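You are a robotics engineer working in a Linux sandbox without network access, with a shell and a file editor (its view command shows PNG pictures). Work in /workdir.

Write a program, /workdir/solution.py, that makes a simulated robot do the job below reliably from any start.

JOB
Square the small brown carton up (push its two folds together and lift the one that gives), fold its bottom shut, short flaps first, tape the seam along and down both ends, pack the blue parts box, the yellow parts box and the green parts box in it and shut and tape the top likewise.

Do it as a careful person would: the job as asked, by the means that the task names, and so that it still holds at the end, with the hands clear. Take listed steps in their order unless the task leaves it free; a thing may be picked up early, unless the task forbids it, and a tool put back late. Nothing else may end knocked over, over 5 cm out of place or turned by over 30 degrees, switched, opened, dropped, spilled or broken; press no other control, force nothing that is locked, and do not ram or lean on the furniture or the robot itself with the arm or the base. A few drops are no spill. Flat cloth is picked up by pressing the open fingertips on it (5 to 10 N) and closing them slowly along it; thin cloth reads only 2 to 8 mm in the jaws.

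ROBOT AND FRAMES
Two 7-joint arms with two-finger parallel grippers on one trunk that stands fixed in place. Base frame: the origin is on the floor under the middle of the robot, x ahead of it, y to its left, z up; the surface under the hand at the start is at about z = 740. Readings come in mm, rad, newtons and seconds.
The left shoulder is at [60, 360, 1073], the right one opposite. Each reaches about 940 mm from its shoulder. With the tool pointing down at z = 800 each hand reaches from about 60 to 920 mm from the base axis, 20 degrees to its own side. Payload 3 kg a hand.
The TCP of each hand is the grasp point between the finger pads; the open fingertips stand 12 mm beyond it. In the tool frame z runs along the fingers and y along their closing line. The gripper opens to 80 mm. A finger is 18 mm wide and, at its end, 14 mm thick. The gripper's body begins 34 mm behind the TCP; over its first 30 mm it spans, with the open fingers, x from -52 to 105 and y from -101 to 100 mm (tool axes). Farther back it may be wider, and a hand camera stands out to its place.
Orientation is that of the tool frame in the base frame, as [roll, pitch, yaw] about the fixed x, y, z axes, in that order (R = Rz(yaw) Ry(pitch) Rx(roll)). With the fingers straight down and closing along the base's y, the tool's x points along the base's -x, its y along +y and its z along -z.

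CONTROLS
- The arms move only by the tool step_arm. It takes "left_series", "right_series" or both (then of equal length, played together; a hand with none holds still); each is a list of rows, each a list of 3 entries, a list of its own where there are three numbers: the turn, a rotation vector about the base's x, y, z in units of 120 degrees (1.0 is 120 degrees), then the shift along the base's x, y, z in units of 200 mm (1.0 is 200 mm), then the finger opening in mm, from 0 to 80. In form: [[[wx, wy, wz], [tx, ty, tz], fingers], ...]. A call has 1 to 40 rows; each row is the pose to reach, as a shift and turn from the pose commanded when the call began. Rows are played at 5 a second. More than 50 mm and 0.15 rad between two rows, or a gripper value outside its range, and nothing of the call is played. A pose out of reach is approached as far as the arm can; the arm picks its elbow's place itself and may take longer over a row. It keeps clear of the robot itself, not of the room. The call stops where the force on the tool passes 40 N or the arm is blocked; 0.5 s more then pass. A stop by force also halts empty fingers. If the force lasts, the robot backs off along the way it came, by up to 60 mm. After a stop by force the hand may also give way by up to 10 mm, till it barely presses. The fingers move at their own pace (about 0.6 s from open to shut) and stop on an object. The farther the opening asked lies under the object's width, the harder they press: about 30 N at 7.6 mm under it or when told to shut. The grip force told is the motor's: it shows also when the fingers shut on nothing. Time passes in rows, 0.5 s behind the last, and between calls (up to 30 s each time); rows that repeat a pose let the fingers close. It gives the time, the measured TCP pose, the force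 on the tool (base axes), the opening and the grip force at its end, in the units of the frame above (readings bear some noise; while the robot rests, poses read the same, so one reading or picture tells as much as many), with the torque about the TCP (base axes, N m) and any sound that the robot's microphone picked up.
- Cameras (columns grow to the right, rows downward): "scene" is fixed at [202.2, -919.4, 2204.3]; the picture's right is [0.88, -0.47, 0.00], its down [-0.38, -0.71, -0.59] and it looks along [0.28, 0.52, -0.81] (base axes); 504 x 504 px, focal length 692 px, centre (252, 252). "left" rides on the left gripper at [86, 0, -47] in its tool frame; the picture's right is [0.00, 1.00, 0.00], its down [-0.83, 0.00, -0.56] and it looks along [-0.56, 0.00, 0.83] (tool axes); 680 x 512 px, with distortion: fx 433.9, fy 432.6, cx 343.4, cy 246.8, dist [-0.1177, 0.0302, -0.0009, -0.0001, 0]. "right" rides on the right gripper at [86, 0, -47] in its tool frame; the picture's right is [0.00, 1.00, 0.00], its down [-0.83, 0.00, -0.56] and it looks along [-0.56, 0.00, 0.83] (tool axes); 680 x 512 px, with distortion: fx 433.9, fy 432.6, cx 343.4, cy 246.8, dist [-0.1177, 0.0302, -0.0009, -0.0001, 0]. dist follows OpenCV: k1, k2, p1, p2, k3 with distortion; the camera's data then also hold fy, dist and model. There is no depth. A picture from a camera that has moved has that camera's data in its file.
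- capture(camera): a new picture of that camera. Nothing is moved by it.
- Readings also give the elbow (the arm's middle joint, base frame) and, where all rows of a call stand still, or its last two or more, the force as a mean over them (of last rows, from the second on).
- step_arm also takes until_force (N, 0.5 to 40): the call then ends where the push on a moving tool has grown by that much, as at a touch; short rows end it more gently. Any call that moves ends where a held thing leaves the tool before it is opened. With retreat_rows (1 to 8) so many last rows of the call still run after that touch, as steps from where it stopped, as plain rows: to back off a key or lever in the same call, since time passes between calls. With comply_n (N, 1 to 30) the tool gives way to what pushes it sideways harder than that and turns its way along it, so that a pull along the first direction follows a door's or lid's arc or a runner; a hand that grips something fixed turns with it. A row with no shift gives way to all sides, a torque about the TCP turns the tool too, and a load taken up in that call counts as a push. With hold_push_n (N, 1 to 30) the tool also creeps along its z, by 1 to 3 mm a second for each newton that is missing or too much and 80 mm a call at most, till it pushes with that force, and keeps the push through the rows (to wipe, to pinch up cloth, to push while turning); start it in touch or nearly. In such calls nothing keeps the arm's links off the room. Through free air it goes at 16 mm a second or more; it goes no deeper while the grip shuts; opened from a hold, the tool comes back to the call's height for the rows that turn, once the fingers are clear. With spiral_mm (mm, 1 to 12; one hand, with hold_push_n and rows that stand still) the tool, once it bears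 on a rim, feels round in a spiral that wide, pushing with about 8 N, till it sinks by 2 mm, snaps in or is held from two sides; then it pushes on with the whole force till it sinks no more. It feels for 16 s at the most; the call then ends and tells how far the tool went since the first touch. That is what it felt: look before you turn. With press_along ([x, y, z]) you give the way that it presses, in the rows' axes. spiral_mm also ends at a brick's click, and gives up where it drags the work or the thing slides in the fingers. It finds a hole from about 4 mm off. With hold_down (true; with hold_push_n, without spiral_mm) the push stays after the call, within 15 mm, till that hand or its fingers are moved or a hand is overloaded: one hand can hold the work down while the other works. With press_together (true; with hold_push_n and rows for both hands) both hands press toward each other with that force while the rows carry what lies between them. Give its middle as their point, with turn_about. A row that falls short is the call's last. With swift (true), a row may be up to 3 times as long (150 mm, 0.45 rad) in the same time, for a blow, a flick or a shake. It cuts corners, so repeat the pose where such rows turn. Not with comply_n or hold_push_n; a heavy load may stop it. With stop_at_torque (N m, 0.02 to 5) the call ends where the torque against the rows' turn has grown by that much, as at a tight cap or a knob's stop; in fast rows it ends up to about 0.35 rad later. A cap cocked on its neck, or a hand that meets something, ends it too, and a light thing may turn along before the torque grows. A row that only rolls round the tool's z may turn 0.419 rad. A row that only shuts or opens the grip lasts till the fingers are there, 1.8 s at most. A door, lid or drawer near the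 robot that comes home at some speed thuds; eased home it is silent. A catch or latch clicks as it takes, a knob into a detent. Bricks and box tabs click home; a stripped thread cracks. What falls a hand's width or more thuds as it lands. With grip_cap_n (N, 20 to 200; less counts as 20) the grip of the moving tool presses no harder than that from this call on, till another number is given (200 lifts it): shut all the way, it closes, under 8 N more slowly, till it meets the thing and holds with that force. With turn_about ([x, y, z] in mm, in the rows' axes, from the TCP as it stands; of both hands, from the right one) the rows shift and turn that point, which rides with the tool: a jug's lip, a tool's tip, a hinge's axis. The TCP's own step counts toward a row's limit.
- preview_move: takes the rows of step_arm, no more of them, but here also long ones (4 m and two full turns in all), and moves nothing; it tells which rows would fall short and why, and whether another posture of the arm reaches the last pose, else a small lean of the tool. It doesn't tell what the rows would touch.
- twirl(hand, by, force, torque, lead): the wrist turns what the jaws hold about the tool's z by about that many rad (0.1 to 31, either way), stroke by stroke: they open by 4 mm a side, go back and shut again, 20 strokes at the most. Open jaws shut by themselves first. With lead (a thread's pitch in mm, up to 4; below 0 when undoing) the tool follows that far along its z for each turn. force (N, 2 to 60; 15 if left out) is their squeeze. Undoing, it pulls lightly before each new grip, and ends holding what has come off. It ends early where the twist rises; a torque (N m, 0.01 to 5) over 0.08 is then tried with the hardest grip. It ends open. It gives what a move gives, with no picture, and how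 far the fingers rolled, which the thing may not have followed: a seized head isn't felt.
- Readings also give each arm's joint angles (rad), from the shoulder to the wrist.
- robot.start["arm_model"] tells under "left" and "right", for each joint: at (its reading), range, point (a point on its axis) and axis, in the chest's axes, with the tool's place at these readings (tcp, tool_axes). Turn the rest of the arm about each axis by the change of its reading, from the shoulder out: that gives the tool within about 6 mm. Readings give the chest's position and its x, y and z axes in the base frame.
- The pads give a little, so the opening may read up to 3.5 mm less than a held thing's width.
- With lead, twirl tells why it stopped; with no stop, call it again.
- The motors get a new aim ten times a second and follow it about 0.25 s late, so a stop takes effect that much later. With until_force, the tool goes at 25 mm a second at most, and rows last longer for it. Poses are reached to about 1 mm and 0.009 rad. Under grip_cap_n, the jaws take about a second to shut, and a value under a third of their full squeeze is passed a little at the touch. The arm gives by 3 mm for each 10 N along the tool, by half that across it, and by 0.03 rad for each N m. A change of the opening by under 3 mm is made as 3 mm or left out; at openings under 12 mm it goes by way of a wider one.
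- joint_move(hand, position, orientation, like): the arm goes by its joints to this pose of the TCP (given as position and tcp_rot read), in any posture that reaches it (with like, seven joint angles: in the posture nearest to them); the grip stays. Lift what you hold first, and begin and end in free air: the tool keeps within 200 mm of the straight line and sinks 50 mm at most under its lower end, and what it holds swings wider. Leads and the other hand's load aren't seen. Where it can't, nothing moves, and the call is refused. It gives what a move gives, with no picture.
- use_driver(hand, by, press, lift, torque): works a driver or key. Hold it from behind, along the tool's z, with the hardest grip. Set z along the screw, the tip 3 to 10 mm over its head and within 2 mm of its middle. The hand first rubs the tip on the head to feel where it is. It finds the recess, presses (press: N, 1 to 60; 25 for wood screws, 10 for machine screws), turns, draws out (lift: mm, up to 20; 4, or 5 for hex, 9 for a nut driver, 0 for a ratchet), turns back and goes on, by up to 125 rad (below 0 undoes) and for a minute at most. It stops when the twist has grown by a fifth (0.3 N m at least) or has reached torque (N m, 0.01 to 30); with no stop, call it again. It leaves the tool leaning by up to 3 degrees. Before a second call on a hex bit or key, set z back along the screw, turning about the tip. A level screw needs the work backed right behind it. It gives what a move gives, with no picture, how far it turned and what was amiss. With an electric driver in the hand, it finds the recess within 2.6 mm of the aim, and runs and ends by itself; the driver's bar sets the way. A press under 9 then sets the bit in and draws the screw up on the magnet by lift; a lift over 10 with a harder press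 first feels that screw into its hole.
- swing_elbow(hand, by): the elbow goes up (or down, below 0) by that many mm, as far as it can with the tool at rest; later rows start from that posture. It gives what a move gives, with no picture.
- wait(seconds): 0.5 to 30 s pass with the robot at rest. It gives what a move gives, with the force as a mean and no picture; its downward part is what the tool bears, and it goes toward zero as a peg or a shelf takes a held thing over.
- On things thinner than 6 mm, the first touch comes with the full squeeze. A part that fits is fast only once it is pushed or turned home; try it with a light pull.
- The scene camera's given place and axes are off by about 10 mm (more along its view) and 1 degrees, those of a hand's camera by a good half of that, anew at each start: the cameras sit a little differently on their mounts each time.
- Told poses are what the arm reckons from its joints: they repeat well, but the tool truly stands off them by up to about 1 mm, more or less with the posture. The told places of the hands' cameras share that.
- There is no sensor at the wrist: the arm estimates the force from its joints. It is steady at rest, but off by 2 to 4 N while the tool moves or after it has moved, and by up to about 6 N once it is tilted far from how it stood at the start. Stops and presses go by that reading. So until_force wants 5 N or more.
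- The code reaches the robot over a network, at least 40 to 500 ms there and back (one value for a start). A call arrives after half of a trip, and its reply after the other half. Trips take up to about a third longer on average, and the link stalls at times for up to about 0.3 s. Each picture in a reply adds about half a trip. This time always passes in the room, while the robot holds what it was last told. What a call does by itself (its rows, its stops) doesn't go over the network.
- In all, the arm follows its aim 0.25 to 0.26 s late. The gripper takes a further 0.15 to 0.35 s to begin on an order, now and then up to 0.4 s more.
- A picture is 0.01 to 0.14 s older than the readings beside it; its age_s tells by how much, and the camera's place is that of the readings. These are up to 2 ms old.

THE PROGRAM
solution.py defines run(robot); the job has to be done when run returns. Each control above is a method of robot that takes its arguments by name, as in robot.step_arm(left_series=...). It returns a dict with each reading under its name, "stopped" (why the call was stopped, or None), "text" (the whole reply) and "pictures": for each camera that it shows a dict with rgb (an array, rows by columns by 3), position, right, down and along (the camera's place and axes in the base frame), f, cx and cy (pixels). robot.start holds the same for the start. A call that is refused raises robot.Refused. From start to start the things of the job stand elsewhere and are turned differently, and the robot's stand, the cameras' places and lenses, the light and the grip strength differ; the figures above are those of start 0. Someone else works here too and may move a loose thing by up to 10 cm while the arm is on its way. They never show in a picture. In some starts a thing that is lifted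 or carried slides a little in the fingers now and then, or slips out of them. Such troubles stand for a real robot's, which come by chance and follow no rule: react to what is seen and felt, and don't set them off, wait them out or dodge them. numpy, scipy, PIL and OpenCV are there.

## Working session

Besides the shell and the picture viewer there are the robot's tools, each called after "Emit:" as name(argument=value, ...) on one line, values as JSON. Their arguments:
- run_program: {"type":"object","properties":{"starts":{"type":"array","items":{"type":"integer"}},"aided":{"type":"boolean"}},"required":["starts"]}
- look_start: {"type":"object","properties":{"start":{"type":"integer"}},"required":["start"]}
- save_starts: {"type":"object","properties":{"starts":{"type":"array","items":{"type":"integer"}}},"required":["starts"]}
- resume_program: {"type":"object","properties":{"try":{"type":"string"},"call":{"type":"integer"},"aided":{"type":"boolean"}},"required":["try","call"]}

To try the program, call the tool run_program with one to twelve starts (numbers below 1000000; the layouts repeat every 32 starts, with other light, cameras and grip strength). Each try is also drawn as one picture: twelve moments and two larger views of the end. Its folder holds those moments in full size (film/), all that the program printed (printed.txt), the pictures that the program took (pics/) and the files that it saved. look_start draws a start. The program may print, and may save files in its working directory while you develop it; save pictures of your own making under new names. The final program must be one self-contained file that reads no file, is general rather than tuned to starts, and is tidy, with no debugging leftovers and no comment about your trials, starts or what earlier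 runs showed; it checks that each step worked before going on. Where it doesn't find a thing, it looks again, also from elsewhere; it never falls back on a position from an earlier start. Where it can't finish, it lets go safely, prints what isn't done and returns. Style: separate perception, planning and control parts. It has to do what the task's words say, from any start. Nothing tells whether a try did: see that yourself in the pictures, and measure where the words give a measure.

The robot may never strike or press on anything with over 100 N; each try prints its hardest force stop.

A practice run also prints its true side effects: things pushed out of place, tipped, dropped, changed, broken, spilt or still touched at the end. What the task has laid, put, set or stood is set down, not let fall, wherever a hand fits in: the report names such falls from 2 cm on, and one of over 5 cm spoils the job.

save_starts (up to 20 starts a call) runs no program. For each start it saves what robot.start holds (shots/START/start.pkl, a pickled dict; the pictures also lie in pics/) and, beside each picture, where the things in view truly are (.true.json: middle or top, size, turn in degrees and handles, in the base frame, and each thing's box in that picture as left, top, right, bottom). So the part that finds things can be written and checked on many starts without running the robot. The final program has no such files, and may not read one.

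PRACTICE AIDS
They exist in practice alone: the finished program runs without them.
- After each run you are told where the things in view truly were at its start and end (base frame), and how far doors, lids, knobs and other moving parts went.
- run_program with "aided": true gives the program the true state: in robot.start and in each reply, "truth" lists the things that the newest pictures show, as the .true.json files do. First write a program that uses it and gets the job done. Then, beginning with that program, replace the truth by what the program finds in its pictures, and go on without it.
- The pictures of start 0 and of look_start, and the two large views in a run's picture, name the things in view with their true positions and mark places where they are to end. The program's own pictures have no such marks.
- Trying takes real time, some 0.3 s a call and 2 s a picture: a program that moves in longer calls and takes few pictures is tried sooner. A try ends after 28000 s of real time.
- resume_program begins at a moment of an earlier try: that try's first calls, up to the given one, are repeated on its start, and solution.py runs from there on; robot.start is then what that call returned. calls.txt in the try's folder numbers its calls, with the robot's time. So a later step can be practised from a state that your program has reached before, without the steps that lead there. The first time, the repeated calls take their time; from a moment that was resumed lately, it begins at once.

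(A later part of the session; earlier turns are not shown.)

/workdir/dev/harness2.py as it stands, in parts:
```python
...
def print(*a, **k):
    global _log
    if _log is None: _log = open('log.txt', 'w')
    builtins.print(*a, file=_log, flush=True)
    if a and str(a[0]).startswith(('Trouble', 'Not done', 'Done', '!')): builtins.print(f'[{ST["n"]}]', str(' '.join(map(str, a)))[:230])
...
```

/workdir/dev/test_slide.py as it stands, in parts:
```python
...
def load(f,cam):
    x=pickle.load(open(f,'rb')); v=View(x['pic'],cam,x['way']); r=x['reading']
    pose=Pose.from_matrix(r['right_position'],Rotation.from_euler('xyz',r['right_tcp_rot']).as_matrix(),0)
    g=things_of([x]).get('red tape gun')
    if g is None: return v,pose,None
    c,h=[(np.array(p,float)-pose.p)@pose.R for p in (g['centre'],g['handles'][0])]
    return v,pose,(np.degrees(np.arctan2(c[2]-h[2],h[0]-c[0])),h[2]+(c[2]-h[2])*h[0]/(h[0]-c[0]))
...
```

Emit:
run_program(starts=[103,110,72,107,115,77,120,123], aided=true)

```text
start 103: the program ran to its end; ended at 903 s after 389 calls; force stops 0; side effects: none; picture: runs/070_start103/film.png
truly, at the start (base frame, mm): small brown carton middle [730.0, -200.0, 742.0], turned -90.0 degrees; blue parts box middle [643.0, 27.0, 760.0], turned 81.0 degrees; small brown carton inside top [685.0, -200.0, 828.0], turned -90.0 degrees; yellow parts box middle [758.0, 112.0, 760.0], turned -160.0 degrees; green parts box middle [874.0, -10.0, 760.0], turned -101.0 degrees; red button middle [640.0, 280.0, 746.0], turned -90.0 degrees; blue upper shell middle [760.0, 260.0, 750.0], turned 5.0 degrees; small brown carton back bottom flap middle [636.0, -370.0, 752.0], turned to 0.0 degrees (shut 90.0, open 0.0); cream shaft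 socket middle [633.0, 359.0, 750.0], turned -80.0 degrees; white catch middle [699.0, 365.0, 745.0], turned -105.0 degrees; small brown carton right bottom flap middle [640.0, -405.0, 745.0], turned to -0.0 degrees (shut 90.0, open 0.0); small brown carton front bottom flap middle [636.0, -200.0, 742.0], turned to 0.0 degrees (shut 90.0, open 0.0); small brown carton left bottom flap middle [640.0, -165.0, 749.0], turned to 0.0 degrees (shut 90.0, open 0.0); small brown carton back wall middle [730.0, -370.0, 752.0], turned to 178.0 degrees (shut 90.0, open 0.0); steel spring middle [695.0, 445.0, 744.0], turned -90.0 degrees; yellow lock block middle [620.0, 455.0, 748.0], turned -70.0 degrees
truly, at the end (base frame, mm): small brown carton middle [652.0, -299.0, 792.0], turned 169.0 degrees; cream shaft socket middle [633.0, 359.0, 750.0], turned -80.0 degrees; yellow lock block middle [620.0, 455.0, 748.0], turned -70.0 degrees; red button middle [640.0, 280.0, 746.0], turned -90.0 degrees; white catch middle [699.0, 365.0, 745.0], turned -105.0 degrees; small brown carton front top flap middle [660.0, -257.0, 843.0], turned to 90.2 degrees (shut 90.0, open 0.0); blue upper shell middle [760.0, 260.0, 750.0], turned 5.0 degrees
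truly, parts that move: small brown carton back bottom flap turns from 90 (shut) to 0 (open) degrees: 0 at the start, -2.9 to 90.3 on the way, 90 at the end; small brown carton right bottom flap turns from 90 (shut) to 0 (open) degrees: -0 at the start, -0.8 to 118 on the way, 89.7 at the end; small brown carton front bottom flap turns from 90 (shut) to 0 (open) degrees: 0 at the start, -4.8 to 90.3 on the way, 90 at the end; small brown carton left bottom flap turns from 90 (shut) to 0 (open) degrees: 0 at the start, 0 to 116 on the way, 89.7 at the end; small brown carton back wall turns from 90 (shut) to 0 (open) degrees: 178 at the start, 90 to 178 on the way, 90.7 at the end; small brown carton left wall turns from 90 (shut) to 0 (open) degrees: 2 at the start, 2 to 90 on the way, 89.3 at the end; small brown carton right wall turns from 90 (shut) to 0 (open) degrees: 2 at the start, 2 to 90 on the way, 89.3 at the end; small brown carton back top flap turns from 90 (shut) to 0 (open) degrees: 0 at the start, -0.4 to 90.3 on the way, 90.3 at the end
[31] ! moved blue p [643.  27. 760.] -> [609. 175. 760.] tilt 0 in liftbox
[42] ! moved yellow [758. 112. 760.] -> [797. 149. 760.] tilt 0 in liftbox
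[246] ! moved yellow [797. 149. 760.] -> [609. 175. 760.] tilt 0 in liftbox
[389] Done.

start 110: the program ran to its end; ended at 1007 s after 391 calls; force stops 0; side effects: none; picture: runs/070_start110/film.png
truly, at the start (base frame, mm): small brown carton middle [730.0, -250.0, 742.0], turned -90.0 degrees; blue parts box middle [602.0, -6.0, 760.0], turned 40.0 degrees; small brown carton inside top [685.0, -250.0, 828.0], turned -90.0 degrees; yellow parts box middle [735.0, 74.0, 760.0], turned -50.0 degrees; green parts box middle [857.0, -65.0, 760.0], turned 53.0 degrees; small brown carton front bottom flap middle [636.0, -250.0, 742.0], turned to 0.0 degrees (shut 90.0, open 0.0); small brown carton left bottom flap middle [640.0, -215.0, 749.0], turned to 0.0 degrees (shut 90.0, open 0.0); red button middle [640.0, 230.0, 746.0], turned -90.0 degrees; small brown carton back bottom flap middle [636.0, -420.0, 752.0], turned to 0.0 degrees (shut 90.0, open 0.0); cream shaft socket middle [633.0, 309.0, 750.0], turned -80.0 degrees; blue upper shell middle [760.0, 210.0, 750.0], turned 5.0 degrees; small brown carton right bottom flap middle [640.0, -455.0, 745.0], turned to -0.0 degrees (shut 90.0, open 0.0); white catch middle [699.0, 315.0, 745.0], turned -105.0 degrees; small brown carton left wall middle [730.0, -215.0, 749.0], turned to 2.0 degrees (shut 90.0, open 0.0); small brown carton back wall middle [730.0, -420.0, 752.0], turned to 178.0 degrees (shut 90.0, open 0.0); yellow lock block middle [620.0, 405.0, 748.0], turned -70.0 degrees
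truly, at the end (base frame, mm): small brown carton middle [657.0, -299.0, 792.0], turned 170.0 degrees; yellow lock block middle [620.0, 405.0, 748.0], turned -70.0 degrees; cream shaft socket middle [633.0, 309.0, 750.0], turned -80.0 degrees; red button middle [640.0, 230.0, 746.0], turned -90.0 degrees; white catch middle [699.0, 315.0, 745.0], turned -105.0 degrees; small brown carton front top flap middle [664.0, -256.0, 843.0], turned to 90.2 degrees (shut 90.0, open 0.0)
truly, parts that move: small brown carton front bottom flap turns from 90 (shut) to 0 (open) degrees: 0 at the start, -3.8 to 90.3 on the way, 90 at the end; small brown carton left bottom flap turns from 90 (shut) to 0 (open) degrees: 0 at the start, 0 to 116.3 on the way, 89.7 at the end; small brown carton back bottom flap turns from 90 (shut) to 0 (open) degrees: 0 at the start, -3 to 90.3 on the way, 90 at the end; small brown carton right bottom flap turns from 90 (shut) to 0 (open) degrees: -0 at the start, -0.5 to 118.7 on the way, 89.7 at the end; small brown carton left wall turns from 90 (shut) to 0 (open) degrees: 2 at the start, 2 to 90 on the way, 89.2 at the end; small brown carton back wall turns from 90 (shut) to 0 (open) degrees: 178 at the start, 90 to 178 on the way, 90.8 at the end; small brown carton right wall turns from 90 (shut) to 0 (open) degrees: 2 at the start, 2 to 90 on the way, 89.2 at the end; small brown carton back top flap turns from 90 (shut) to 0 (open) degrees: 0 at the start, -0.5 to 90.3 on the way, 90.3 at the end
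[30] ! moved yellow [735.  74. 760.] -> [631. 150. 760.] tilt 0 in liftbox
[49] ! moved blue p [602.  -6. 760.] -> [632.  19. 760.] tilt 0 in liftbox
[270] ! moved green  [758.  57. 760.] -> [681.  -5. 760.] tilt 0 in liftbox
[391] Done.

start 72: the program ran to its end; ended at 883 s after 368 calls; force stops 0; side effects: none; picture: runs/070_start72/film.png
truly, at the start (base frame, mm): small brown carton middle [737.0, -170.0, 742.0], turned -101.0 degrees; blue parts box middle [616.0, 123.0, 760.0], turned 87.0 degrees; small brown carton inside top [694.0, -161.0, 828.0], turned -101.0 degrees; yellow parts box middle [730.0, 40.0, 760.0], turned -93.0 degrees; green parts box middle [828.0, 120.0, 760.0], turned -109.0 degrees; red button middle [640.0, 280.0, 746.0], turned -90.0 degrees; blue upper shell middle [760.0, 260.0, 750.0], turned 5.0 degrees; small brown carton back bottom flap middle [612.0, -318.0, 752.0], turned to 0.0 degrees (shut 90.0, open 0.0); small brown carton front bottom flap middle [645.0, -152.0, 742.0], turned to 0.0 degrees (shut 90.0, open 0.0); small brown carton right bottom flap middle [609.0, -353.0, 745.0], turned to -0.0 degrees (shut 90.0, open 0.0); cream shaft socket middle [633.0, 359.0, 750.0], turned -80.0 degrees; small brown carton left bottom flap middle [656.0, -118.0, 749.0], turned to 0.0 degrees (shut 90.0, open 0.0); white catch middle [699.0, 365.0, 745.0], turned -105.0 degrees; small brown carton back wall middle [704.0, -337.0, 752.0], turned to 178.0 degrees (shut 90.0, open 0.0); small brown carton right wall middle [697.0, -371.0, 745.0], turned to 2.0 degrees (shut 90.0, open 0.0); small brown carton left wall middle [744.0, -136.0, 749.0], turned to 2.0 degrees (shut 90.0, open 0.0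)
truly, at the end (base frame, mm): small brown carton middle [653.0, -309.0, 792.0], turned 172.0 degrees; cream shaft socket middle [633.0, 359.0, 750.0], turned -80.0 degrees; yellow lock block middle [620.0, 455.0, 748.0], turned -70.0 degrees; red button middle [640.0, 280.0, 746.0], turned -90.0 degrees; white catch middle [699.0, 365.0, 745.0], turned -105.0 degrees; small brown carton front top flap middle [659.0, -266.0, 843.0], turned to 90.2 degrees (shut 90.0, open 0.0); small brown carton right top flap middle [586.0, -212.0, 839.0], turned to 90.0 degrees (shut 90.0, open 0.0); blue upper shell middle [760.0, 260.0, 750.0], turned 5.0 degrees
truly, parts that move: small brown carton back bottom flap turns from 90 (shut) to 0 (open) degrees: 0 at the start, -3 to 90.3 on the way, 90 at the end; small brown carton front bottom flap turns from 90 (shut) to 0 (open) degrees: 0 at the start, -5.6 to 90.3 on the way, 90 at the end; small brown carton right bottom flap turns from 90 (shut) to 0 (open) degrees: -0 at the start, -0 to 116.3 on the way, 89.7 at the end; small brown carton left bottom flap turns from 90 (shut) to 0 (open) degrees: 0 at the start, 0 to 116.2 on the way, 89.7 at the end; small brown carton back wall turns from 90 (shut) to 0 (open) degrees: 178 at the start, 90.2 to 178 on the way, 90.8 at the end; small brown carton right wall turns from 90 (shut) to 0 (open) degrees: 2 at the start, 2 to 89.8 on the way, 89.2 at the end; small brown carton left wall turns from 90 (shut) to 0 (open) degrees: 2 at the start, 2 to 89.8 on the way, 89.2 at the end; small brown carton back top flap turns from 90 (shut) to 0 (open) degrees: 0 at the start, -0.3 to 90.3 on the way, 90.3 at the end
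[23] ! moved yellow [730.  40. 760.] -> [688.  73. 760.] tilt 0 in pick
[368] Done.

start 107: the program ran to its end; ended at 1034 s after 390 calls; force stops 0; side effects: none; picture: runs/070_start107/film.png
truly, at the start (base frame, mm): small brown carton middle [667.0, -208.0, 742.0], turned -79.0 degrees; blue parts box middle [661.0, 160.0, 760.0], turned -132.0 degrees; small brown carton inside top [623.0, -216.0, 828.0], turned -79.0 degrees; yellow parts box middle [827.0, 99.0, 760.0], turned 93.0 degrees; green parts box middle [716.0, -5.0, 760.0], turned 104.0 degrees; small brown carton front bottom flap middle [575.0, -226.0, 742.0], turned to 0.0 degrees (shut 90.0, open 0.0); small brown carton left bottom flap middle [572.0, -190.0, 749.0], turned to 0.0 degrees (shut 90.0, open 0.0); small brown carton back bottom flap middle [606.0, -393.0, 752.0], turned to 0.0 degrees (shut 90.0, open 0.0); small brown carton right bottom flap middle [617.0, -426.0, 745.0], turned to -0.0 degrees (shut 90.0, open 0.0); small brown carton left wall middle [660.0, -174.0, 749.0], turned to 2.0 degrees (shut 90.0, open 0.0); red button middle [640.0, 280.0, 746.0], turned -90.0 degrees; small brown carton back wall middle [699.0, -375.0, 752.0], turned to 178.0 degrees (shut 90.0, open 0.0); cream shaft socket middle [633.0, 359.0, 750.0], turned -80.0 degrees; small brown carton left top flap middle [749.0, -157.0, 749.0], turned to 0.0 degrees (shut 90.0, open 0.0); small brown carton front top flap middle [759.0, -191.0, 742.0], turned to 0.0 degrees (shut 90.0, open 0.0); blue upper shell middle [760.0, 260.0, 750.0], turned 5.0 degrees
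truly, at the end (base frame, mm): small brown carton middle [658.0, -309.0, 792.0], turned 173.0 degrees; white catch middle [699.0, 365.0, 745.0], turned -105.0 degrees; small brown carton front top flap middle [663.0, -267.0, 843.0], turned to 90.2 degrees (shut 90.0, open 0.0); small brown carton right top flap middle [589.0, -213.0, 839.0], turned to 90.0 degrees (shut 90.0, open 0.0); blue upper shell middle [760.0, 260.0, 750.0], turned 5.0 degrees
truly, parts that move: small brown carton front bottom flap turns from 90 (shut) to 0 (open) degrees: 0 at the start, -4.3 to 90.3 on the way, 90 at the end; small brown carton left bottom flap turns from 90 (shut) to 0 (open) degrees: 0 at the start, 0 to 116 on the way, 89.7 at the end; small brown carton back bottom flap turns from 90 (shut) to 0 (open) degrees: 0 at the start, -3 to 90.3 on the way, 90 at the end; small brown carton right bottom flap turns from 90 (shut) to 0 (open) degrees: -0 at the start, -0.2 to 117.2 on the way, 89.7 at the end; small brown carton left wall turns from 90 (shut) to 0 (open) degrees: 2 at the start, 2 to 89.9 on the way, 89.2 at the end; small brown carton back wall turns from 90 (shut) to 0 (open) degrees: 178 at the start, 90.1 to 178 on the way, 90.8 at the end; small brown carton left top flap turns from 90 (shut) to 0 (open) degrees: 0 at the start, -0.2 to 117.4 on the way, 90 at the end; small brown carton front top flap turns from 90 (shut) to 0 (open) degrees: 0 at the start, -3.8 to 90.3 on the way, 90.2 at the end
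[30] ! moved green  [716.  -5. 760.] -> [654.  29. 760.] tilt 0 in liftbox
[202] ! moved blue p [661. 160. 760.] -> [654. 125. 760.] tilt 0 in liftbox
[390] Done.

start 115: the program ran to its end; ended at 977 s after 439 calls; force stops 0; side effects: none; picture: runs/070_start115/film.png
truly, at the start (base frame, mm): small brown carton middle [730.0, -300.0, 742.0], turned -90.0 degrees; blue parts box middle [655.0, -41.0, 760.0], turned 94.0 degrees; small brown carton inside top [685.0, -300.0, 828.0], turned -90.0 degrees; yellow parts box middle [730.0, -60.0, 760.0], turned -93.0 degrees; green parts box middle [839.0, -95.0, 760.0], turned 122.0 degrees; red button middle [640.0, 180.0, 746.0], turned -90.0 degrees; small brown carton back bottom flap middle [636.0, -470.0, 752.0], turned to 0.0 degrees (shut 90.0, open 0.0); small brown carton front bottom flap middle [636.0, -300.0, 742.0], turned to 0.0 degrees (shut 90.0, open 0.0); cream shaft socket middle [633.0, 258.0, 750.0], turned -80.0 degrees; small brown carton left bottom flap middle [640.0, -265.0, 749.0], turned to 0.0 degrees (shut 90.0, open 0.0); small brown carton right bottom flap middle [640.0, -505.0, 745.0], turned to -0.0 degrees (shut 90.0, open 0.0); blue upper shell middle [760.0, 160.0, 750.0], turned 5.0 degrees; small brown carton back wall middle [730.0, -470.0, 752.0], turned to 178.0 degrees (shut 90.0, open 0.0); white catch middle [699.0, 265.0, 745.0], turned -105.0 degrees; small brown carton left wall middle [730.0, -265.0, 749.0], turned to 2.0 degrees (shut 90.0, open 0.0); small brown carton right wall middle [730.0, -505.0, 745.0], turned to 2.0 degrees (shut 90.0, open 0.0)
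truly, at the end (base frame, mm): small brown carton middle [655.0, -298.0, 792.0], turned 169.0 degrees; small brown carton front top flap middle [663.0, -256.0, 843.0], turned to 90.2 degrees (shut 90.0, open 0.0)
truly, parts that move: small brown carton back bottom flap turns from 90 (shut) to 0 (open) degrees: 0 at the start, -3 to 90.3 on the way, 90 at the end; small brown carton front bottom flap turns from 90 (shut) to 0 (open) degrees: 0 at the start, -3.6 to 90.3 on the way, 90 at the end; small brown carton left bottom flap turns from 90 (shut) to 0 (open) degrees: 0 at the start, 0 to 115 on the way, 89.7 at the end; small brown carton right bottom flap turns from 90 (shut) to 0 (open) degrees: -0 at the start, -0.1 to 117.8 on the way, 89.7 at the end; small brown carton back wall turns from 90 (shut) to 0 (open) degrees: 178 at the start, 89.4 to 178 on the way, 90.7 at the end; small brown carton left wall turns from 90 (shut) to 0 (open) degrees: 2 at the start, 2 to 90.6 on the way, 89.3 at the end; small brown carton right wall turns from 90 (shut) to 0 (open) degrees: 2 at the start, 2 to 90.6 on the way, 89.3 at the end; small brown carton back top flap turns from 90 (shut) to 0 (open) degrees: 0 at the start, -0.5 to 90.3 on the way, 90.3 at the end
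[34] Trouble in square_up: the blue parts box is not where it was.
[89] ! moved yellow [730. -60. 760.] -> [716.  54. 760.] tilt 0 in liftbox
[439] Done.

start 77: the program ran to its end; ended at 994 s after 457 calls; force stops 0; side effects: none; picture: runs/070_start77/film.png
truly, at the start (base frame, mm): small brown carton middle [672.0, -248.0, 742.0], turned -88.0 degrees; blue parts box middle [689.0, -23.0, 760.0], turned -152.0 degrees; small brown carton inside top [628.0, -250.0, 828.0], turned -88.0 degrees; yellow parts box middle [906.0, -98.0, 760.0], turned 19.0 degrees; green parts box middle [826.0, 21.0, 760.0], turned -26.0 degrees; red button middle [640.0, 180.0, 746.0], turned -90.0 degrees; cream shaft socket middle [633.0, 258.0, 750.0], turned -80.0 degrees; white catch middle [699.0, 265.0, 745.0], turned -105.0 degrees; blue upper shell middle [760.0, 160.0, 750.0], turned 5.0 degrees; small brown carton back bottom flap middle [583.0, -421.0, 752.0], turned to 0.0 degrees (shut 90.0, open 0.0); small brown carton front bottom flap middle [578.0, -251.0, 742.0], turned to 0.0 degrees (shut 90.0, open 0.0); small brown carton left bottom flap middle [581.0, -216.0, 749.0], turned to 0.0 degrees (shut 90.0, open 0.0); steel spring middle [695.0, 345.0, 744.0], turned -90.0 degrees; yellow lock block middle [620.0, 355.0, 748.0], turned -70.0 degrees; small brown carton right bottom flap middle [588.0, -456.0, 745.0], turned to -0.0 degrees (shut 90.0, open 0.0); small brown carton back wall middle [677.0, -418.0, 752.0], turned to 178.0 degrees (shut 90.0, open 0.0)
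truly, at the end (base frame, mm): small brown carton middle [665.0, -299.0, 792.0], turned 170.0 degrees; yellow lock block middle [620.0, 355.0, 748.0], turned -70.0 degrees; cream shaft socket middle [633.0, 258.0, 750.0], turned -80.0 degrees; white catch middle [699.0, 265.0, 745.0], turned -105.0 degrees; red button middle [640.0, 180.0, 746.0], turned -90.0 degrees; blue lower shell middle [755.0, 470.0, 752.0], turned -10.0 degrees; small brown carton front top flap middle [673.0, -256.0, 843.0], turned to 90.2 degrees (shut 90.0, open 0.0)
truly, parts that move: small brown carton back bottom flap turns from 90 (shut) to 0 (open) degrees: 0 at the start, -3 to 90.3 on the way, 90 at the end; small brown carton front bottom flap turns from 90 (shut) to 0 (open) degrees: 0 at the start, -3.9 to 90.3 on the way, 90 at the end; small brown carton left bottom flap turns from 90 (shut) to 0 (open) degrees: 0 at the start, 0 to 117.9 on the way, 89.7 at the end; small brown carton right bottom flap turns from 90 (shut) to 0 (open) degrees: -0 at the start, -0.4 to 119.3 on the way, 89.7 at the end; small brown carton back wall turns from 90 (shut) to 0 (open) degrees: 178 at the start, 89.9 to 178 on the way, 90.7 at the end; small brown carton left wall turns from 90 (shut) to 0 (open) degrees: 2 at the start, 2 to 90.1 on the way, 89.3 at the end; small brown carton left top flap turns from 90 (shut) to 0 (open) degrees: 0 at the start, -0.6 to 118.4 on the way, 90 at the end; small brown carton right wall turns from 90 (shut) to 0 (open) degrees: 2 at the start, 2 to 90.1 on the way, 89.3 at the end
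[31] ! moved blue p [689. -23. 760.] -> [633.  66. 760.] tilt 0 in liftbox
[53] ! moved yellow [691. -29. 760.] -> [715.  54. 760.] tilt 0 in liftbox
[254] ! slip at [array([717.,  62., 920.])] [('pack', 1900)] 
[254] Trouble in pack: the held thing has slipped out.
[259] ! moved yellow [715.  54. 760.] -> [724.  67. 760.] tilt 0 in lookround
[290] ! moved yellow [724.  67. 760.] -> [692.  -6. 760.] tilt 0 in liftbox
[457] Done.

start 120: the program ran to its end; ended at 1333 s after 518 calls; force stops 0; side effects: none; picture: runs/070_start120/film.png
truly, at the start (base frame, mm): small brown carton middle [730.0, -200.0, 742.0], turned -90.0 degrees; blue parts box middle [640.0, 136.0, 760.0], turned -1.0 degrees; small brown carton inside top [685.0, -200.0, 828.0], turned -90.0 degrees; yellow parts box middle [739.0, -2.0, 760.0], turned -27.0 degrees; green parts box middle [879.0, 79.0, 760.0], turned -4.0 degrees; red button middle [640.0, 280.0, 746.0], turned -90.0 degrees; cream shaft socket middle [633.0, 359.0, 750.0], turned -80.0 degrees; blue upper shell middle [760.0, 260.0, 750.0], turned 5.0 degrees; white catch middle [699.0, 365.0, 745.0], turned -105.0 degrees; yellow lock block middle [620.0, 455.0, 748.0], turned -70.0 degrees; steel spring middle [695.0, 445.0, 744.0], turned -90.0 degrees; small brown carton back bottom flap middle [636.0, -370.0, 752.0], turned to 0.0 degrees (shut 90.0, open 0.0); small brown carton front bottom flap middle [636.0, -200.0, 742.0], turned to 0.0 degrees (shut 90.0, open 0.0); small brown carton right bottom flap middle [640.0, -405.0, 745.0], turned to -0.0 degrees (shut 90.0, open 0.0); small brown carton left bottom flap middle [640.0, -165.0, 749.0], turned to 0.0 degrees (shut 90.0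, open 0.0); small brown carton back wall middle [730.0, -370.0, 752.0], turned to 178.0 degrees (shut 90.0, open 0.0)
truly, at the end (base frame, mm): small brown carton middle [655.0, -308.0, 792.0], turned 173.0 degrees; cream shaft socket middle [633.0, 359.0, 750.0], turned -80.0 degrees; yellow lock block middle [620.0, 455.0, 748.0], turned -70.0 degrees; red button middle [640.0, 280.0, 746.0], turned -90.0 degrees; white catch middle [699.0, 365.0, 745.0], turned -105.0 degrees; small brown carton front top flap middle [660.0, -265.0, 843.0], turned to 90.2 degrees (shut 90.0, open 0.0); red tape gun middle [741.0, -563.0, 769.0], turned 21.0 degrees; small brown carton right top flap middle [586.0, -212.0, 839.0], turned to 90.0 degrees (shut 90.0, open 0.0); blue upper shell middle [760.0, 260.0, 750.0], turned 5.0 degrees
truly, parts that move: small brown carton back bottom flap turns from 90 (shut) to 0 (open) degrees: 0 at the start, -2.9 to 90.3 on the way, 90 at the end; small brown carton front bottom flap turns from 90 (shut) to 0 (open) degrees: 0 at the start, -4.3 to 90.3 on the way, 90 at the end; small brown carton right bottom flap turns from 90 (shut) to 0 (open) degrees: -0 at the start, -0 to 118.8 on the way, 89.7 at the end; small brown carton left bottom flap turns from 90 (shut) to 0 (open) degrees: 0 at the start, 0 to 118.6 on the way, 89.7 at the end; small brown carton back wall turns from 90 (shut) to 0 (open) degrees: 178 at the start, 89.7 to 178 on the way, 90.8 at the end; small brown carton left wall turns from 90 (shut) to 0 (open) degrees: 2 at the start, 2 to 90.3 on the way, 89.2 at the end; small brown carton right wall turns from 90 (shut) to 0 (open) degrees: 2 at the start, 2 to 90.3 on the way, 89.2 at the end; small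 brown carton back top flap turns from 90 (shut) to 0 (open) degrees: 0 at the start, -0.3 to 90.3 on the way, 90.3 at the end
[31] ! moved yellow [739.  -2. 760.] -> [788. 174. 760.] tilt 0 in liftbox
[276] ! moved yellow [788. 174. 760.] -> [632. 149. 760.] tilt 0 in liftbox
[324] ! moved green  [775.  76. 760.] -> [680.  -6. 760.] tilt 0 in liftbox
[518] Done.

start 123: the program ran to its end; ended at 1285 s after 502 calls; force stops 0; side effects: none; picture: runs/070_start123/film.png
truly, at the start (base frame, mm): small brown carton middle [682.0, -214.0, 742.0], turned -98.0 degrees; blue parts box middle [642.0, 138.0, 760.0], turned -179.0 degrees; small brown carton inside top [638.0, -208.0, 828.0], turned -98.0 degrees; yellow parts box middle [756.0, 23.0, 760.0], turned 97.0 degrees; green parts box middle [809.0, 172.0, 760.0], turned 167.0 degrees; small brown carton back bottom flap middle [566.0, -370.0, 752.0], turned to 0.0 degrees (shut 90.0, open 0.0); red button middle [640.0, 280.0, 746.0], turned -90.0 degrees; small brown carton right bottom flap middle [566.0, -405.0, 745.0], turned to -0.0 degrees (shut 90.0, open 0.0); small brown carton front bottom flap middle [589.0, -201.0, 742.0], turned to 0.0 degrees (shut 90.0, open 0.0); small brown carton back wall middle [659.0, -382.0, 752.0], turned to 178.0 degrees (shut 90.0, open 0.0); small brown carton left bottom flap middle [598.0, -167.0, 749.0], turned to 0.0 degrees (shut 90.0, open 0.0); cream shaft socket middle [633.0, 359.0, 750.0], turned -80.0 degrees; small brown carton right wall middle [655.0, -417.0, 745.0], turned to 2.0 degrees (shut 90.0, open 0.0); blue upper shell middle [760.0, 260.0, 750.0], turned 5.0 degrees; small brown carton left wall middle [687.0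, -179.0, 749.0], turned to 2.0 degrees (shut 90.0, open 0.0); white catch middle [699.0, 365.0, 745.0], turned -105.0 degrees
truly, at the end (base frame, mm): small brown carton middle [657.0, -300.0, 792.0], turned 170.0 degrees; cream shaft socket middle [633.0, 359.0, 750.0], turned -80.0 degrees; yellow lock block middle [620.0, 455.0, 748.0], turned -70.0 degrees; red button middle [640.0, 280.0, 746.0], turned -90.0 degrees; white catch middle [699.0, 365.0, 745.0], turned -105.0 degrees; steel spring middle [695.0, 445.0, 744.0], turned -90.0 degrees; small brown carton front top flap middle [662.0, -266.0, 869.0], turned to 52.8 degrees (shut 90.0, open 0.0); red tape gun middle [729.0, -638.0, 786.0], turned -6.0 degrees; blue upper shell middle [760.0, 260.0, 750.0], turned 5.0 degrees
truly, parts that move: small brown carton back bottom flap turns from 90 (shut) to 0 (open) degrees: 0 at the start, -3 to 90.3 on the way, 90 at the end; small brown carton right bottom flap turns from 90 (shut) to 0 (open) degrees: -0 at the start, -0 to 117.4 on the way, 89.7 at the end; small brown carton front bottom flap turns from 90 (shut) to 0 (open) degrees: 0 at the start, -4 to 90.3 on the way, 90 at the end; small brown carton back wall turns from 90 (shut) to 0 (open) degrees: 178 at the start, 90.1 to 178 on the way, 90.8 at the end; small brown carton left bottom flap turns from 90 (shut) to 0 (open) degrees: 0 at the start, 0 to 116.8 on the way, 89.7 at the end; small brown carton right wall turns from 90 (shut) to 0 (open) degrees: 2 at the start, 2 to 89.9 on the way, 89.2 at the end; small brown carton left wall turns from 90 (shut) to 0 (open) degrees: 2 at the start, 2 to 89.9 on the way, 89.2 at the end; small brown carton back top flap turns from 90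 (shut) to 0 (open) degrees: 0 at the start, -0.5 to 90.3 on the way, 52.8 at the end
[24] ! moved yellow [756.  23. 760.] -> [663.  22. 760.] tilt 0 in pick
[159] ! slip at [array([ 777., -618.,  848.])] [('put_gun', 1698), ('tape_seam', 1625)] 
[159] Trouble in tape_seam: the held thing has slipped out.
[321] ! slip at [array([771., 113., 833.])] [('lift_box', 1872), ('arrange', 1821)] 
[321] Trouble in pack: the held thing has slipped out.
[326] ! moved green  [809. 172. 760.] -> [780. 134. 760.] tilt 0 in lookround
[357] ! moved green  [780. 134. 760.] -> [670.  -5. 760.] tilt 0 in liftbox
[439] ! slip at [array([ 676., -557.,  925.])] [('take_gun', 1681), ('tape_seam', 1623)] thud
[439] ! thud in [('take_gun', 1681), ('tape_seam', 1623)]
[439] Trouble in tape_seam: the held thing has slipped out.
[498] Trouble in look_round: not found: tape gun.
[502] Not done: shutting and taping its top.
```

View /workdir/runs/070_start123/film.png

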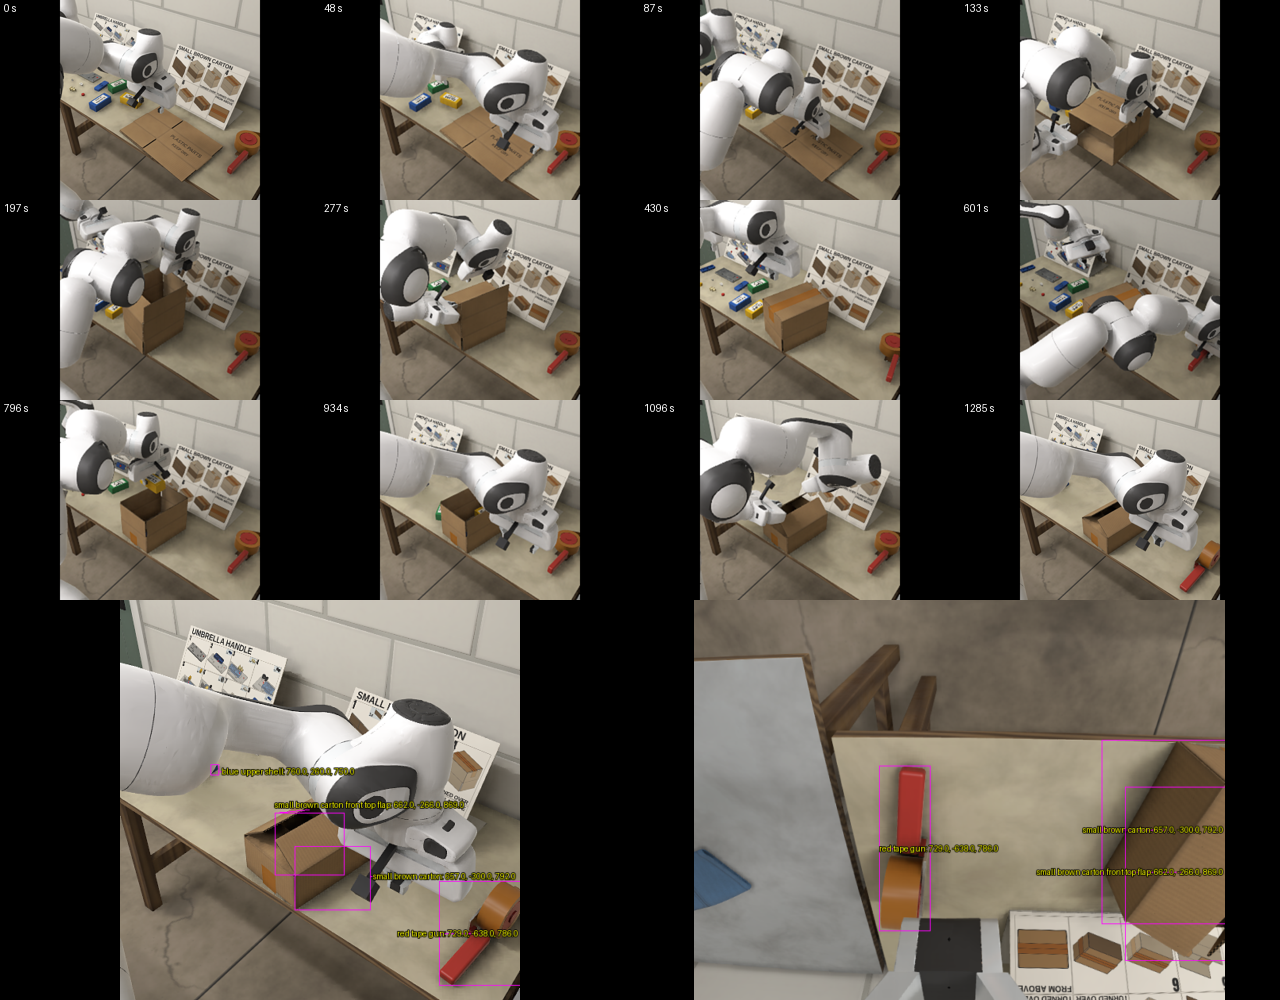

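```bash
cd /workdir; grep -n -E "==|slip|GUN|inhand.*red|Trouble" runs/070_start123/log.txt | cut -c1-190 | sed -n 1,200p | awk 'NR>12' | head -90; cat dev/show.py; ls runs/070_start123/*.pkl | tail -48 | xargs -n1 basename | tr '\n' ' '
```

```text
64:    [142] inhand take_gun red t c[-38.1  18.5   0.7] h[55.9  0.5  0.3] tilt 1 g21.8 z1001
65:    [143] inhand lay_tape red t c[-38.1  16.2   1.3] h[55.4 -0.2  1.2] tilt 90 g21.8 z1041
69:    [145] inhand roll red t c[-37.6  17.2   1.7] h[55.6 -1.3  1.2] tilt 90 g21.8 z1042
71:    [146] inhand roll red t c[-37.6  18.3   2.1] h[55.  -4.1  1.1] tilt 90 g22.6 z1097
73:    [147] inhand roll red t c[-38.9  16.7   1.4] h[54.1 -1.3  1.7] tilt 90 g21.8 z1121
75:    [148] inhand roll red t c[-38.5  16.7   1.8] h[54.5 -1.   1.6] tilt 90 g21.8 z1120
77:    [149] inhand roll red t c[-38.4  15.9   1.7] h[54.6 -1.   1.6] tilt 90 g21.8 z1120
80:    [153] inhand roll red t c[-38.9  15.5   1.3] h[54.8 -0.4  1.6] tilt 90 g22.2 z1116
82:    [154] inhand roll red t c[-39.2  15.9   1.1] h[55.2  2.3  0.6] tilt 90 g22.6 z1015
84:    [155] inhand roll red t c[-38.1  14.3   1.1] h[56.1  4.9  1.1] tilt 90 g23.3 z965
86:    [156] inhand roll red t c[-38.5  15.1   0.5] h[55.4  1.   1.2] tilt 90 g22.6 z1062
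88:    [157] inhand lay_tape red t c[-39.1  18.3   0.9] h[54.   0.6  0.2] tilt 1 g21.8 z1000
90:! slip at [array([ 777., -618.,  848.])] [('put_gun', 1698), ('tape_seam', 1625)] 
91:Trouble in tape_seam: the held thing has slipped out.
92:== look_round @165 t=427
94:    [183] GUN [ 782.9 -662.5  769. ] 10.7 err [-0.3 -1.3 -0.3] (0.98, 1188) 0.4s
98:== tape_seam @186 t=467
101:    [196] GUN [ 783.3 -663.5  769. ] 11.1 err [-0.2 -2.4  0.1] (0.99, 595) 0.1s
102:    [198] GUN [ 782.2 -663.1  769. ] 11.4 err [-1.1 -1.8  0.4] (0.99, 361) 0.1s
103:    [200] inhand grasp_gun red t c[-122.2   18.7    1.1] h[-29.1   1.3   0.9] tilt 0 g21.8 z770
104:    [201] inhand slide_gun red t c[-122.4   18.     1. ] h[-29.6   1.3   0.8] tilt 0 g21.8 z770
105:    [204] GUN [ 765.8 -655.6  769. ] 11.3 err [ 0.3 -2.6  0.3] (0.98, 615) 0.1s
106:    [206] GUN [ 764.6 -656.   769. ] 11.4 err [-0.9 -2.7  0.4] (1.0, 421) 0.4s
107:    [208] GUN [ 764.5 -655.6  769. ] 11.3 err [-0.9 -2.4  0.3] (0.99, 222) 0.1s
108:    [210] inhand grasp_gun red t c[-37.3  18.5  -0.1] h[56.1  0.5 -0.1] tilt 0 g21.8 z769
111:    [212] inhand take_gun red t c[-37.5  18.5   0.5] h[56.5  0.5  0.2] tilt 0 g21.8 z1000
112:    [213] inhand lay_tape red t c[-37.   16.1   1. ] h[56.4 -0.7  1.3] tilt 90 g21.8 z1041
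116:    [215] inhand roll red t c[-38.   16.5   1. ] h[56.3 -1.7  1.5] tilt 90 g21.8 z1041
118:    [216] inhand roll red t c[-37.3  18.5   0.9] h[55.4 -2.8  1.2] tilt 90 g22.6 z1097
120:    [217] inhand roll red t c[-38.5  16.8   1. ] h[54.6 -0.8  1.7] tilt 90 g21.8 z1120
122:    [218] inhand roll red t c[-38.4  16.8   1.5] h[54.7 -0.6  1.4] tilt 90 g21.8 z1120
125:    [222] inhand roll red t c[-38.   16.6   0.9] h[55.1 -0.8  0.7] tilt 90 g21.8 z1120
127:    [223] inhand roll red t c[-37.6  15.7   0.3] h[55.9  2.8  0.2] tilt 90 g22.6 z1015
129:    [224] inhand roll red t c[-37.8  14.4   0.4] h[56.1  4.5  0.6] tilt 90 g23.3 z966
131:    [225] inhand roll red t c[-38.1  15.5   0.8] h[56.1  1.5  1.3] tilt 90 g22.6 z1062
133:    [226] inhand lay_tape red t c[-38.1  18.2   0.5] h[55.   0.8  0.1] tilt 1 g21.8 z1001
135:    [228] inhand put_gun red t c[-37.8  18.7   0.5] h[54.9  1.  -0.9] tilt 0 g21.8 z848
139:    [230] inhand put_gun red t c[-38.2  18.2   0.3] h[55.5  0.6 -0.4] tilt 0 g21.8 z784
140:    [231] inhand put_gun red t c[-38.5  18.7   0.7] h[55.2  1.  -0.5] tilt 0 g21.8 z769
141:    [234] GUN [ 776.3 -617.3  769. ] -4.8 err [-0.4 -1.3  0.2] (1.0, 417) 0.3s
146:== turn_over @248 t=655
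154:== pack @265 t=704
167:== pack @288 t=765
180:== pack @312 t=830
186:! slip at [array([771., 113., 833.])] [('lift_box', 1872), ('arrange', 1821)] 
187:Trouble in pack: the held thing has slipped out.
188:== look_round @323 t=859
191:    [341] GUN [ 778.  -617.4  769. ] -5.0 err [ 1.4 -1.3  0. ] (0.99, 1336) 0.6s
193:== pack @346 t=905
212:== fold_short @378 t=981
216:== fold_short @388 t=1010
221:== fold_long @397 t=1032
228:== fold_long @413 t=1076
234:== tape_seam @424 t=1098
237:    [433] GUN [ 776.1 -617.8  769. ] -5.0 err [-0.5 -1.9  0. ] (1.0, 415) 0.1s
238:    [435] GUN [ 778.3 -618.   769. ] -4.8 err [ 1.7 -1.9  0.2] (0.98, 226) 0.1s
239:    [437] inhand grasp_gun red t c[-38.   19.2   0.1] h[55.7  0.7  0.6] tilt 0 g21.8 z769
242:! slip at [array([ 676., -557.,  925.])] [('take_gun', 1681), ('tape_seam', 1623)] thud
244:Trouble in tape_seam: the held thing has slipped out.
246:== look_round @444 t=1146
248:    [462] GUN None err None (0.44, 934) (0.47, 1189) 17 more 7.3s
250:    [480] GUN None err None (0.47, 1329) (0.58, 1479) 25 more 10.2s
252:    [498] GUN None err None (0.47, 1329) (0.58, 1479) 25 more 10.1s
253:Trouble in look_round: not found: tape gun.
254:== look_round @502 t=1285
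# usage: show.py run cols scale numbers...   (montage of saved views)
import sys,glob,pickle,cv2,numpy as np
run,cols,sc=sys.argv[1],int(sys.argv[2]),float(sys.argv[3]); ims=[]
for n in sys.argv[4:]:
    r,n=n.split(':') if ':' in n else (run,n)
    for f in sorted(glob.glob(f'/workdir/runs/{r}*/v{int(n):03d}_*.pkl' if n.isdigit() else f'/workdir/runs/{r}*/v*{n}*.pkl')):
        im=cv2.resize(pickle.load(open(f,'rb'))['pic']['rgb'][...,::-1],(int(680*sc),int(512*sc)),interpolation=cv2.INTER_AREA); cv2.putText(im,f.split('/')[-2][4:].replace('start','')+' '+f.split('/')[-1][:-4],(3,13),0,.45,(0,255,255),1); ims.append(im)
ims+=[ims[0]*0]*(-len(ims)%cols); cv2.imwrite('/tmp/m.png',np.vstack([np.hstack(ims[i:i+cols]) for i in range(0,len(ims),cols)])); print(len(ims),'ok')
v397_foldshort_r.pkl v402_foldlongC_r.pkl v412_foldlong_l.pkl v413_foldlong_r.pkl v416_foldlongC_r.pkl v423_foldlong_l.pkl v424_foldlong_r.pkl v429_tapeseam_l.pkl v430_tapeseam_r.pkl v433_graspgun_r.pkl v435_graspgun_r.pkl v438_takegun_r.pkl v446_lookround_l.pkl v447_lookround_r.pkl v449_lookround_l.pkl v450_lookround_r.pkl v452_lookround_l.pkl v453_lookround_r.pkl v455_lookround_l.pkl v456_lookround_r.pkl v458_lookround_l.pkl v459_lookround_r.pkl v461_lookround_l.pkl v462_lookround_r.pkl v464_lookround_l.pkl v465_lookround_r.pkl v467_lookround_l.pkl v468_lookround_r.pkl v470_lookround_l.pkl v471_lookround_r.pkl v473_lookround_l.pkl v474_lookround_r.pkl v476_lookround_l.pkl v477_lookround_r.pkl v479_lookround_l.pkl v480_lookround_r.pkl v482_lookround_l.pkl v483_lookround_r.pkl v485_lookround_l.pkl v486_lookround_r.pkl v488_lookround_l.pkl v489_lookround_r.pkl v491_lookround_l.pkl v492_lookround_r.pkl v494_lookround_l.pkl v495_lookround_r.pkl v497_lookround_l.pkl v498_lookround_r.pkl 
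```

```bash
cd /workdir; python3 dev/show.py 070_start123 2 1 450 456 433 474; python3 - <<'E'
import pickle
for n in ('v450_lookround_r','v433_graspgun_r'):
    d=pickle.load(open(f'/workdir/runs/070_start123/{n}.pkl','rb')); print([x for x in d['truth'] if 'gun' in x['name']])
E
cat dev/truth.py | head -40
```

```text
4 ok
[]
[{'name': 'red tape gun', 'centre': [815.0, -602.0, 769.0], 'size': [307.0, 125.0, 58.0], 'yaw': -5.0, 'tilt': 0, 'foot_top_z': [740.0, 798.0], 'handles': [[720.0, -611.0, 769.0]]}]

import pickle, os, time
np.set_printoptions(precision=1, suppress=True, linewidth=170)
def things_of(views):
    T = {}
    for v in views:
        for x in (v['truth'] if isinstance(v, dict) else v.truth) or []: T[x['name'].replace('small brown carton', 'C').strip()] = x
    return T
def true_front(T):
    if 'C' in T and T['C']['tilt'] < 20: return Frame((*T['C']['centre'][:2], TABLE), T['C']['yaw'] + 90)
    if 'C inside' in T:
        yaw = T['C inside']['yaw'] + 90
        return Frame(vec(*T['C inside']['top'][:2], TABLE) + 45 * vec(cos(yaw), sin(yaw), 0), yaw)
def true_standing(T, guess):
    got = []; ax = []
    for n, x in T.items():
        if 'flap' in n and n.startswith('C '):
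            long = 'front' in n or 'back' in n
            got.append((long, guess.local(x['pivot'])))
            if long: ax.append(wrap(heading(np.array(x['axis'])) - guess.yaw - 90, 180))
    if not got: return None
    yaw = np.mean(ax) if ax else 0.0
    R = turn(yaw * Z)
    c = [p - R @ (np.sign(p[0]) * HALF_WIDTH * X if long else np.sign(p[1]) * HALF_LENGTH * Y) for long, p in got]
    by = {}
    for (long, p), cc in zip(got, c): by[long, np.sign(p[0 if long else 1])] = R.T @ cc
    both = lambda k: [by[k, s] for s in (1, -1) if (k, s) in by]
    L, S = both(True), both(False)
    m = np.mean(L, 0) if len(L) == 2 else np.mean(S, 0) if len(S) == 2 else vec((L or S)[0][0], (S or L)[0][1], 0)
    return guess.moved(R @ vec(m[0], m[1], 0), yaw)
def true_gun(T):
    if 'red tape gun' in T:
        g = T['red tape gun']; return Frame(g['handles'][0], g['yaw']).moved((57, 0, 0))
def flaps_text(T):
    ab = lambda n: ''.join(w[0] for w in n.split()[1:])
    return ' '.join(f"{ab(n)}={x['now']:.0f}" for n, x in sorted(T.items()) if 'now' in x and abs(x['now']) > 0.5 and n != 'C back wall')
def fr(f): return 'None' if f is None else f'{f.p} {f.yaw:.1f}'
```

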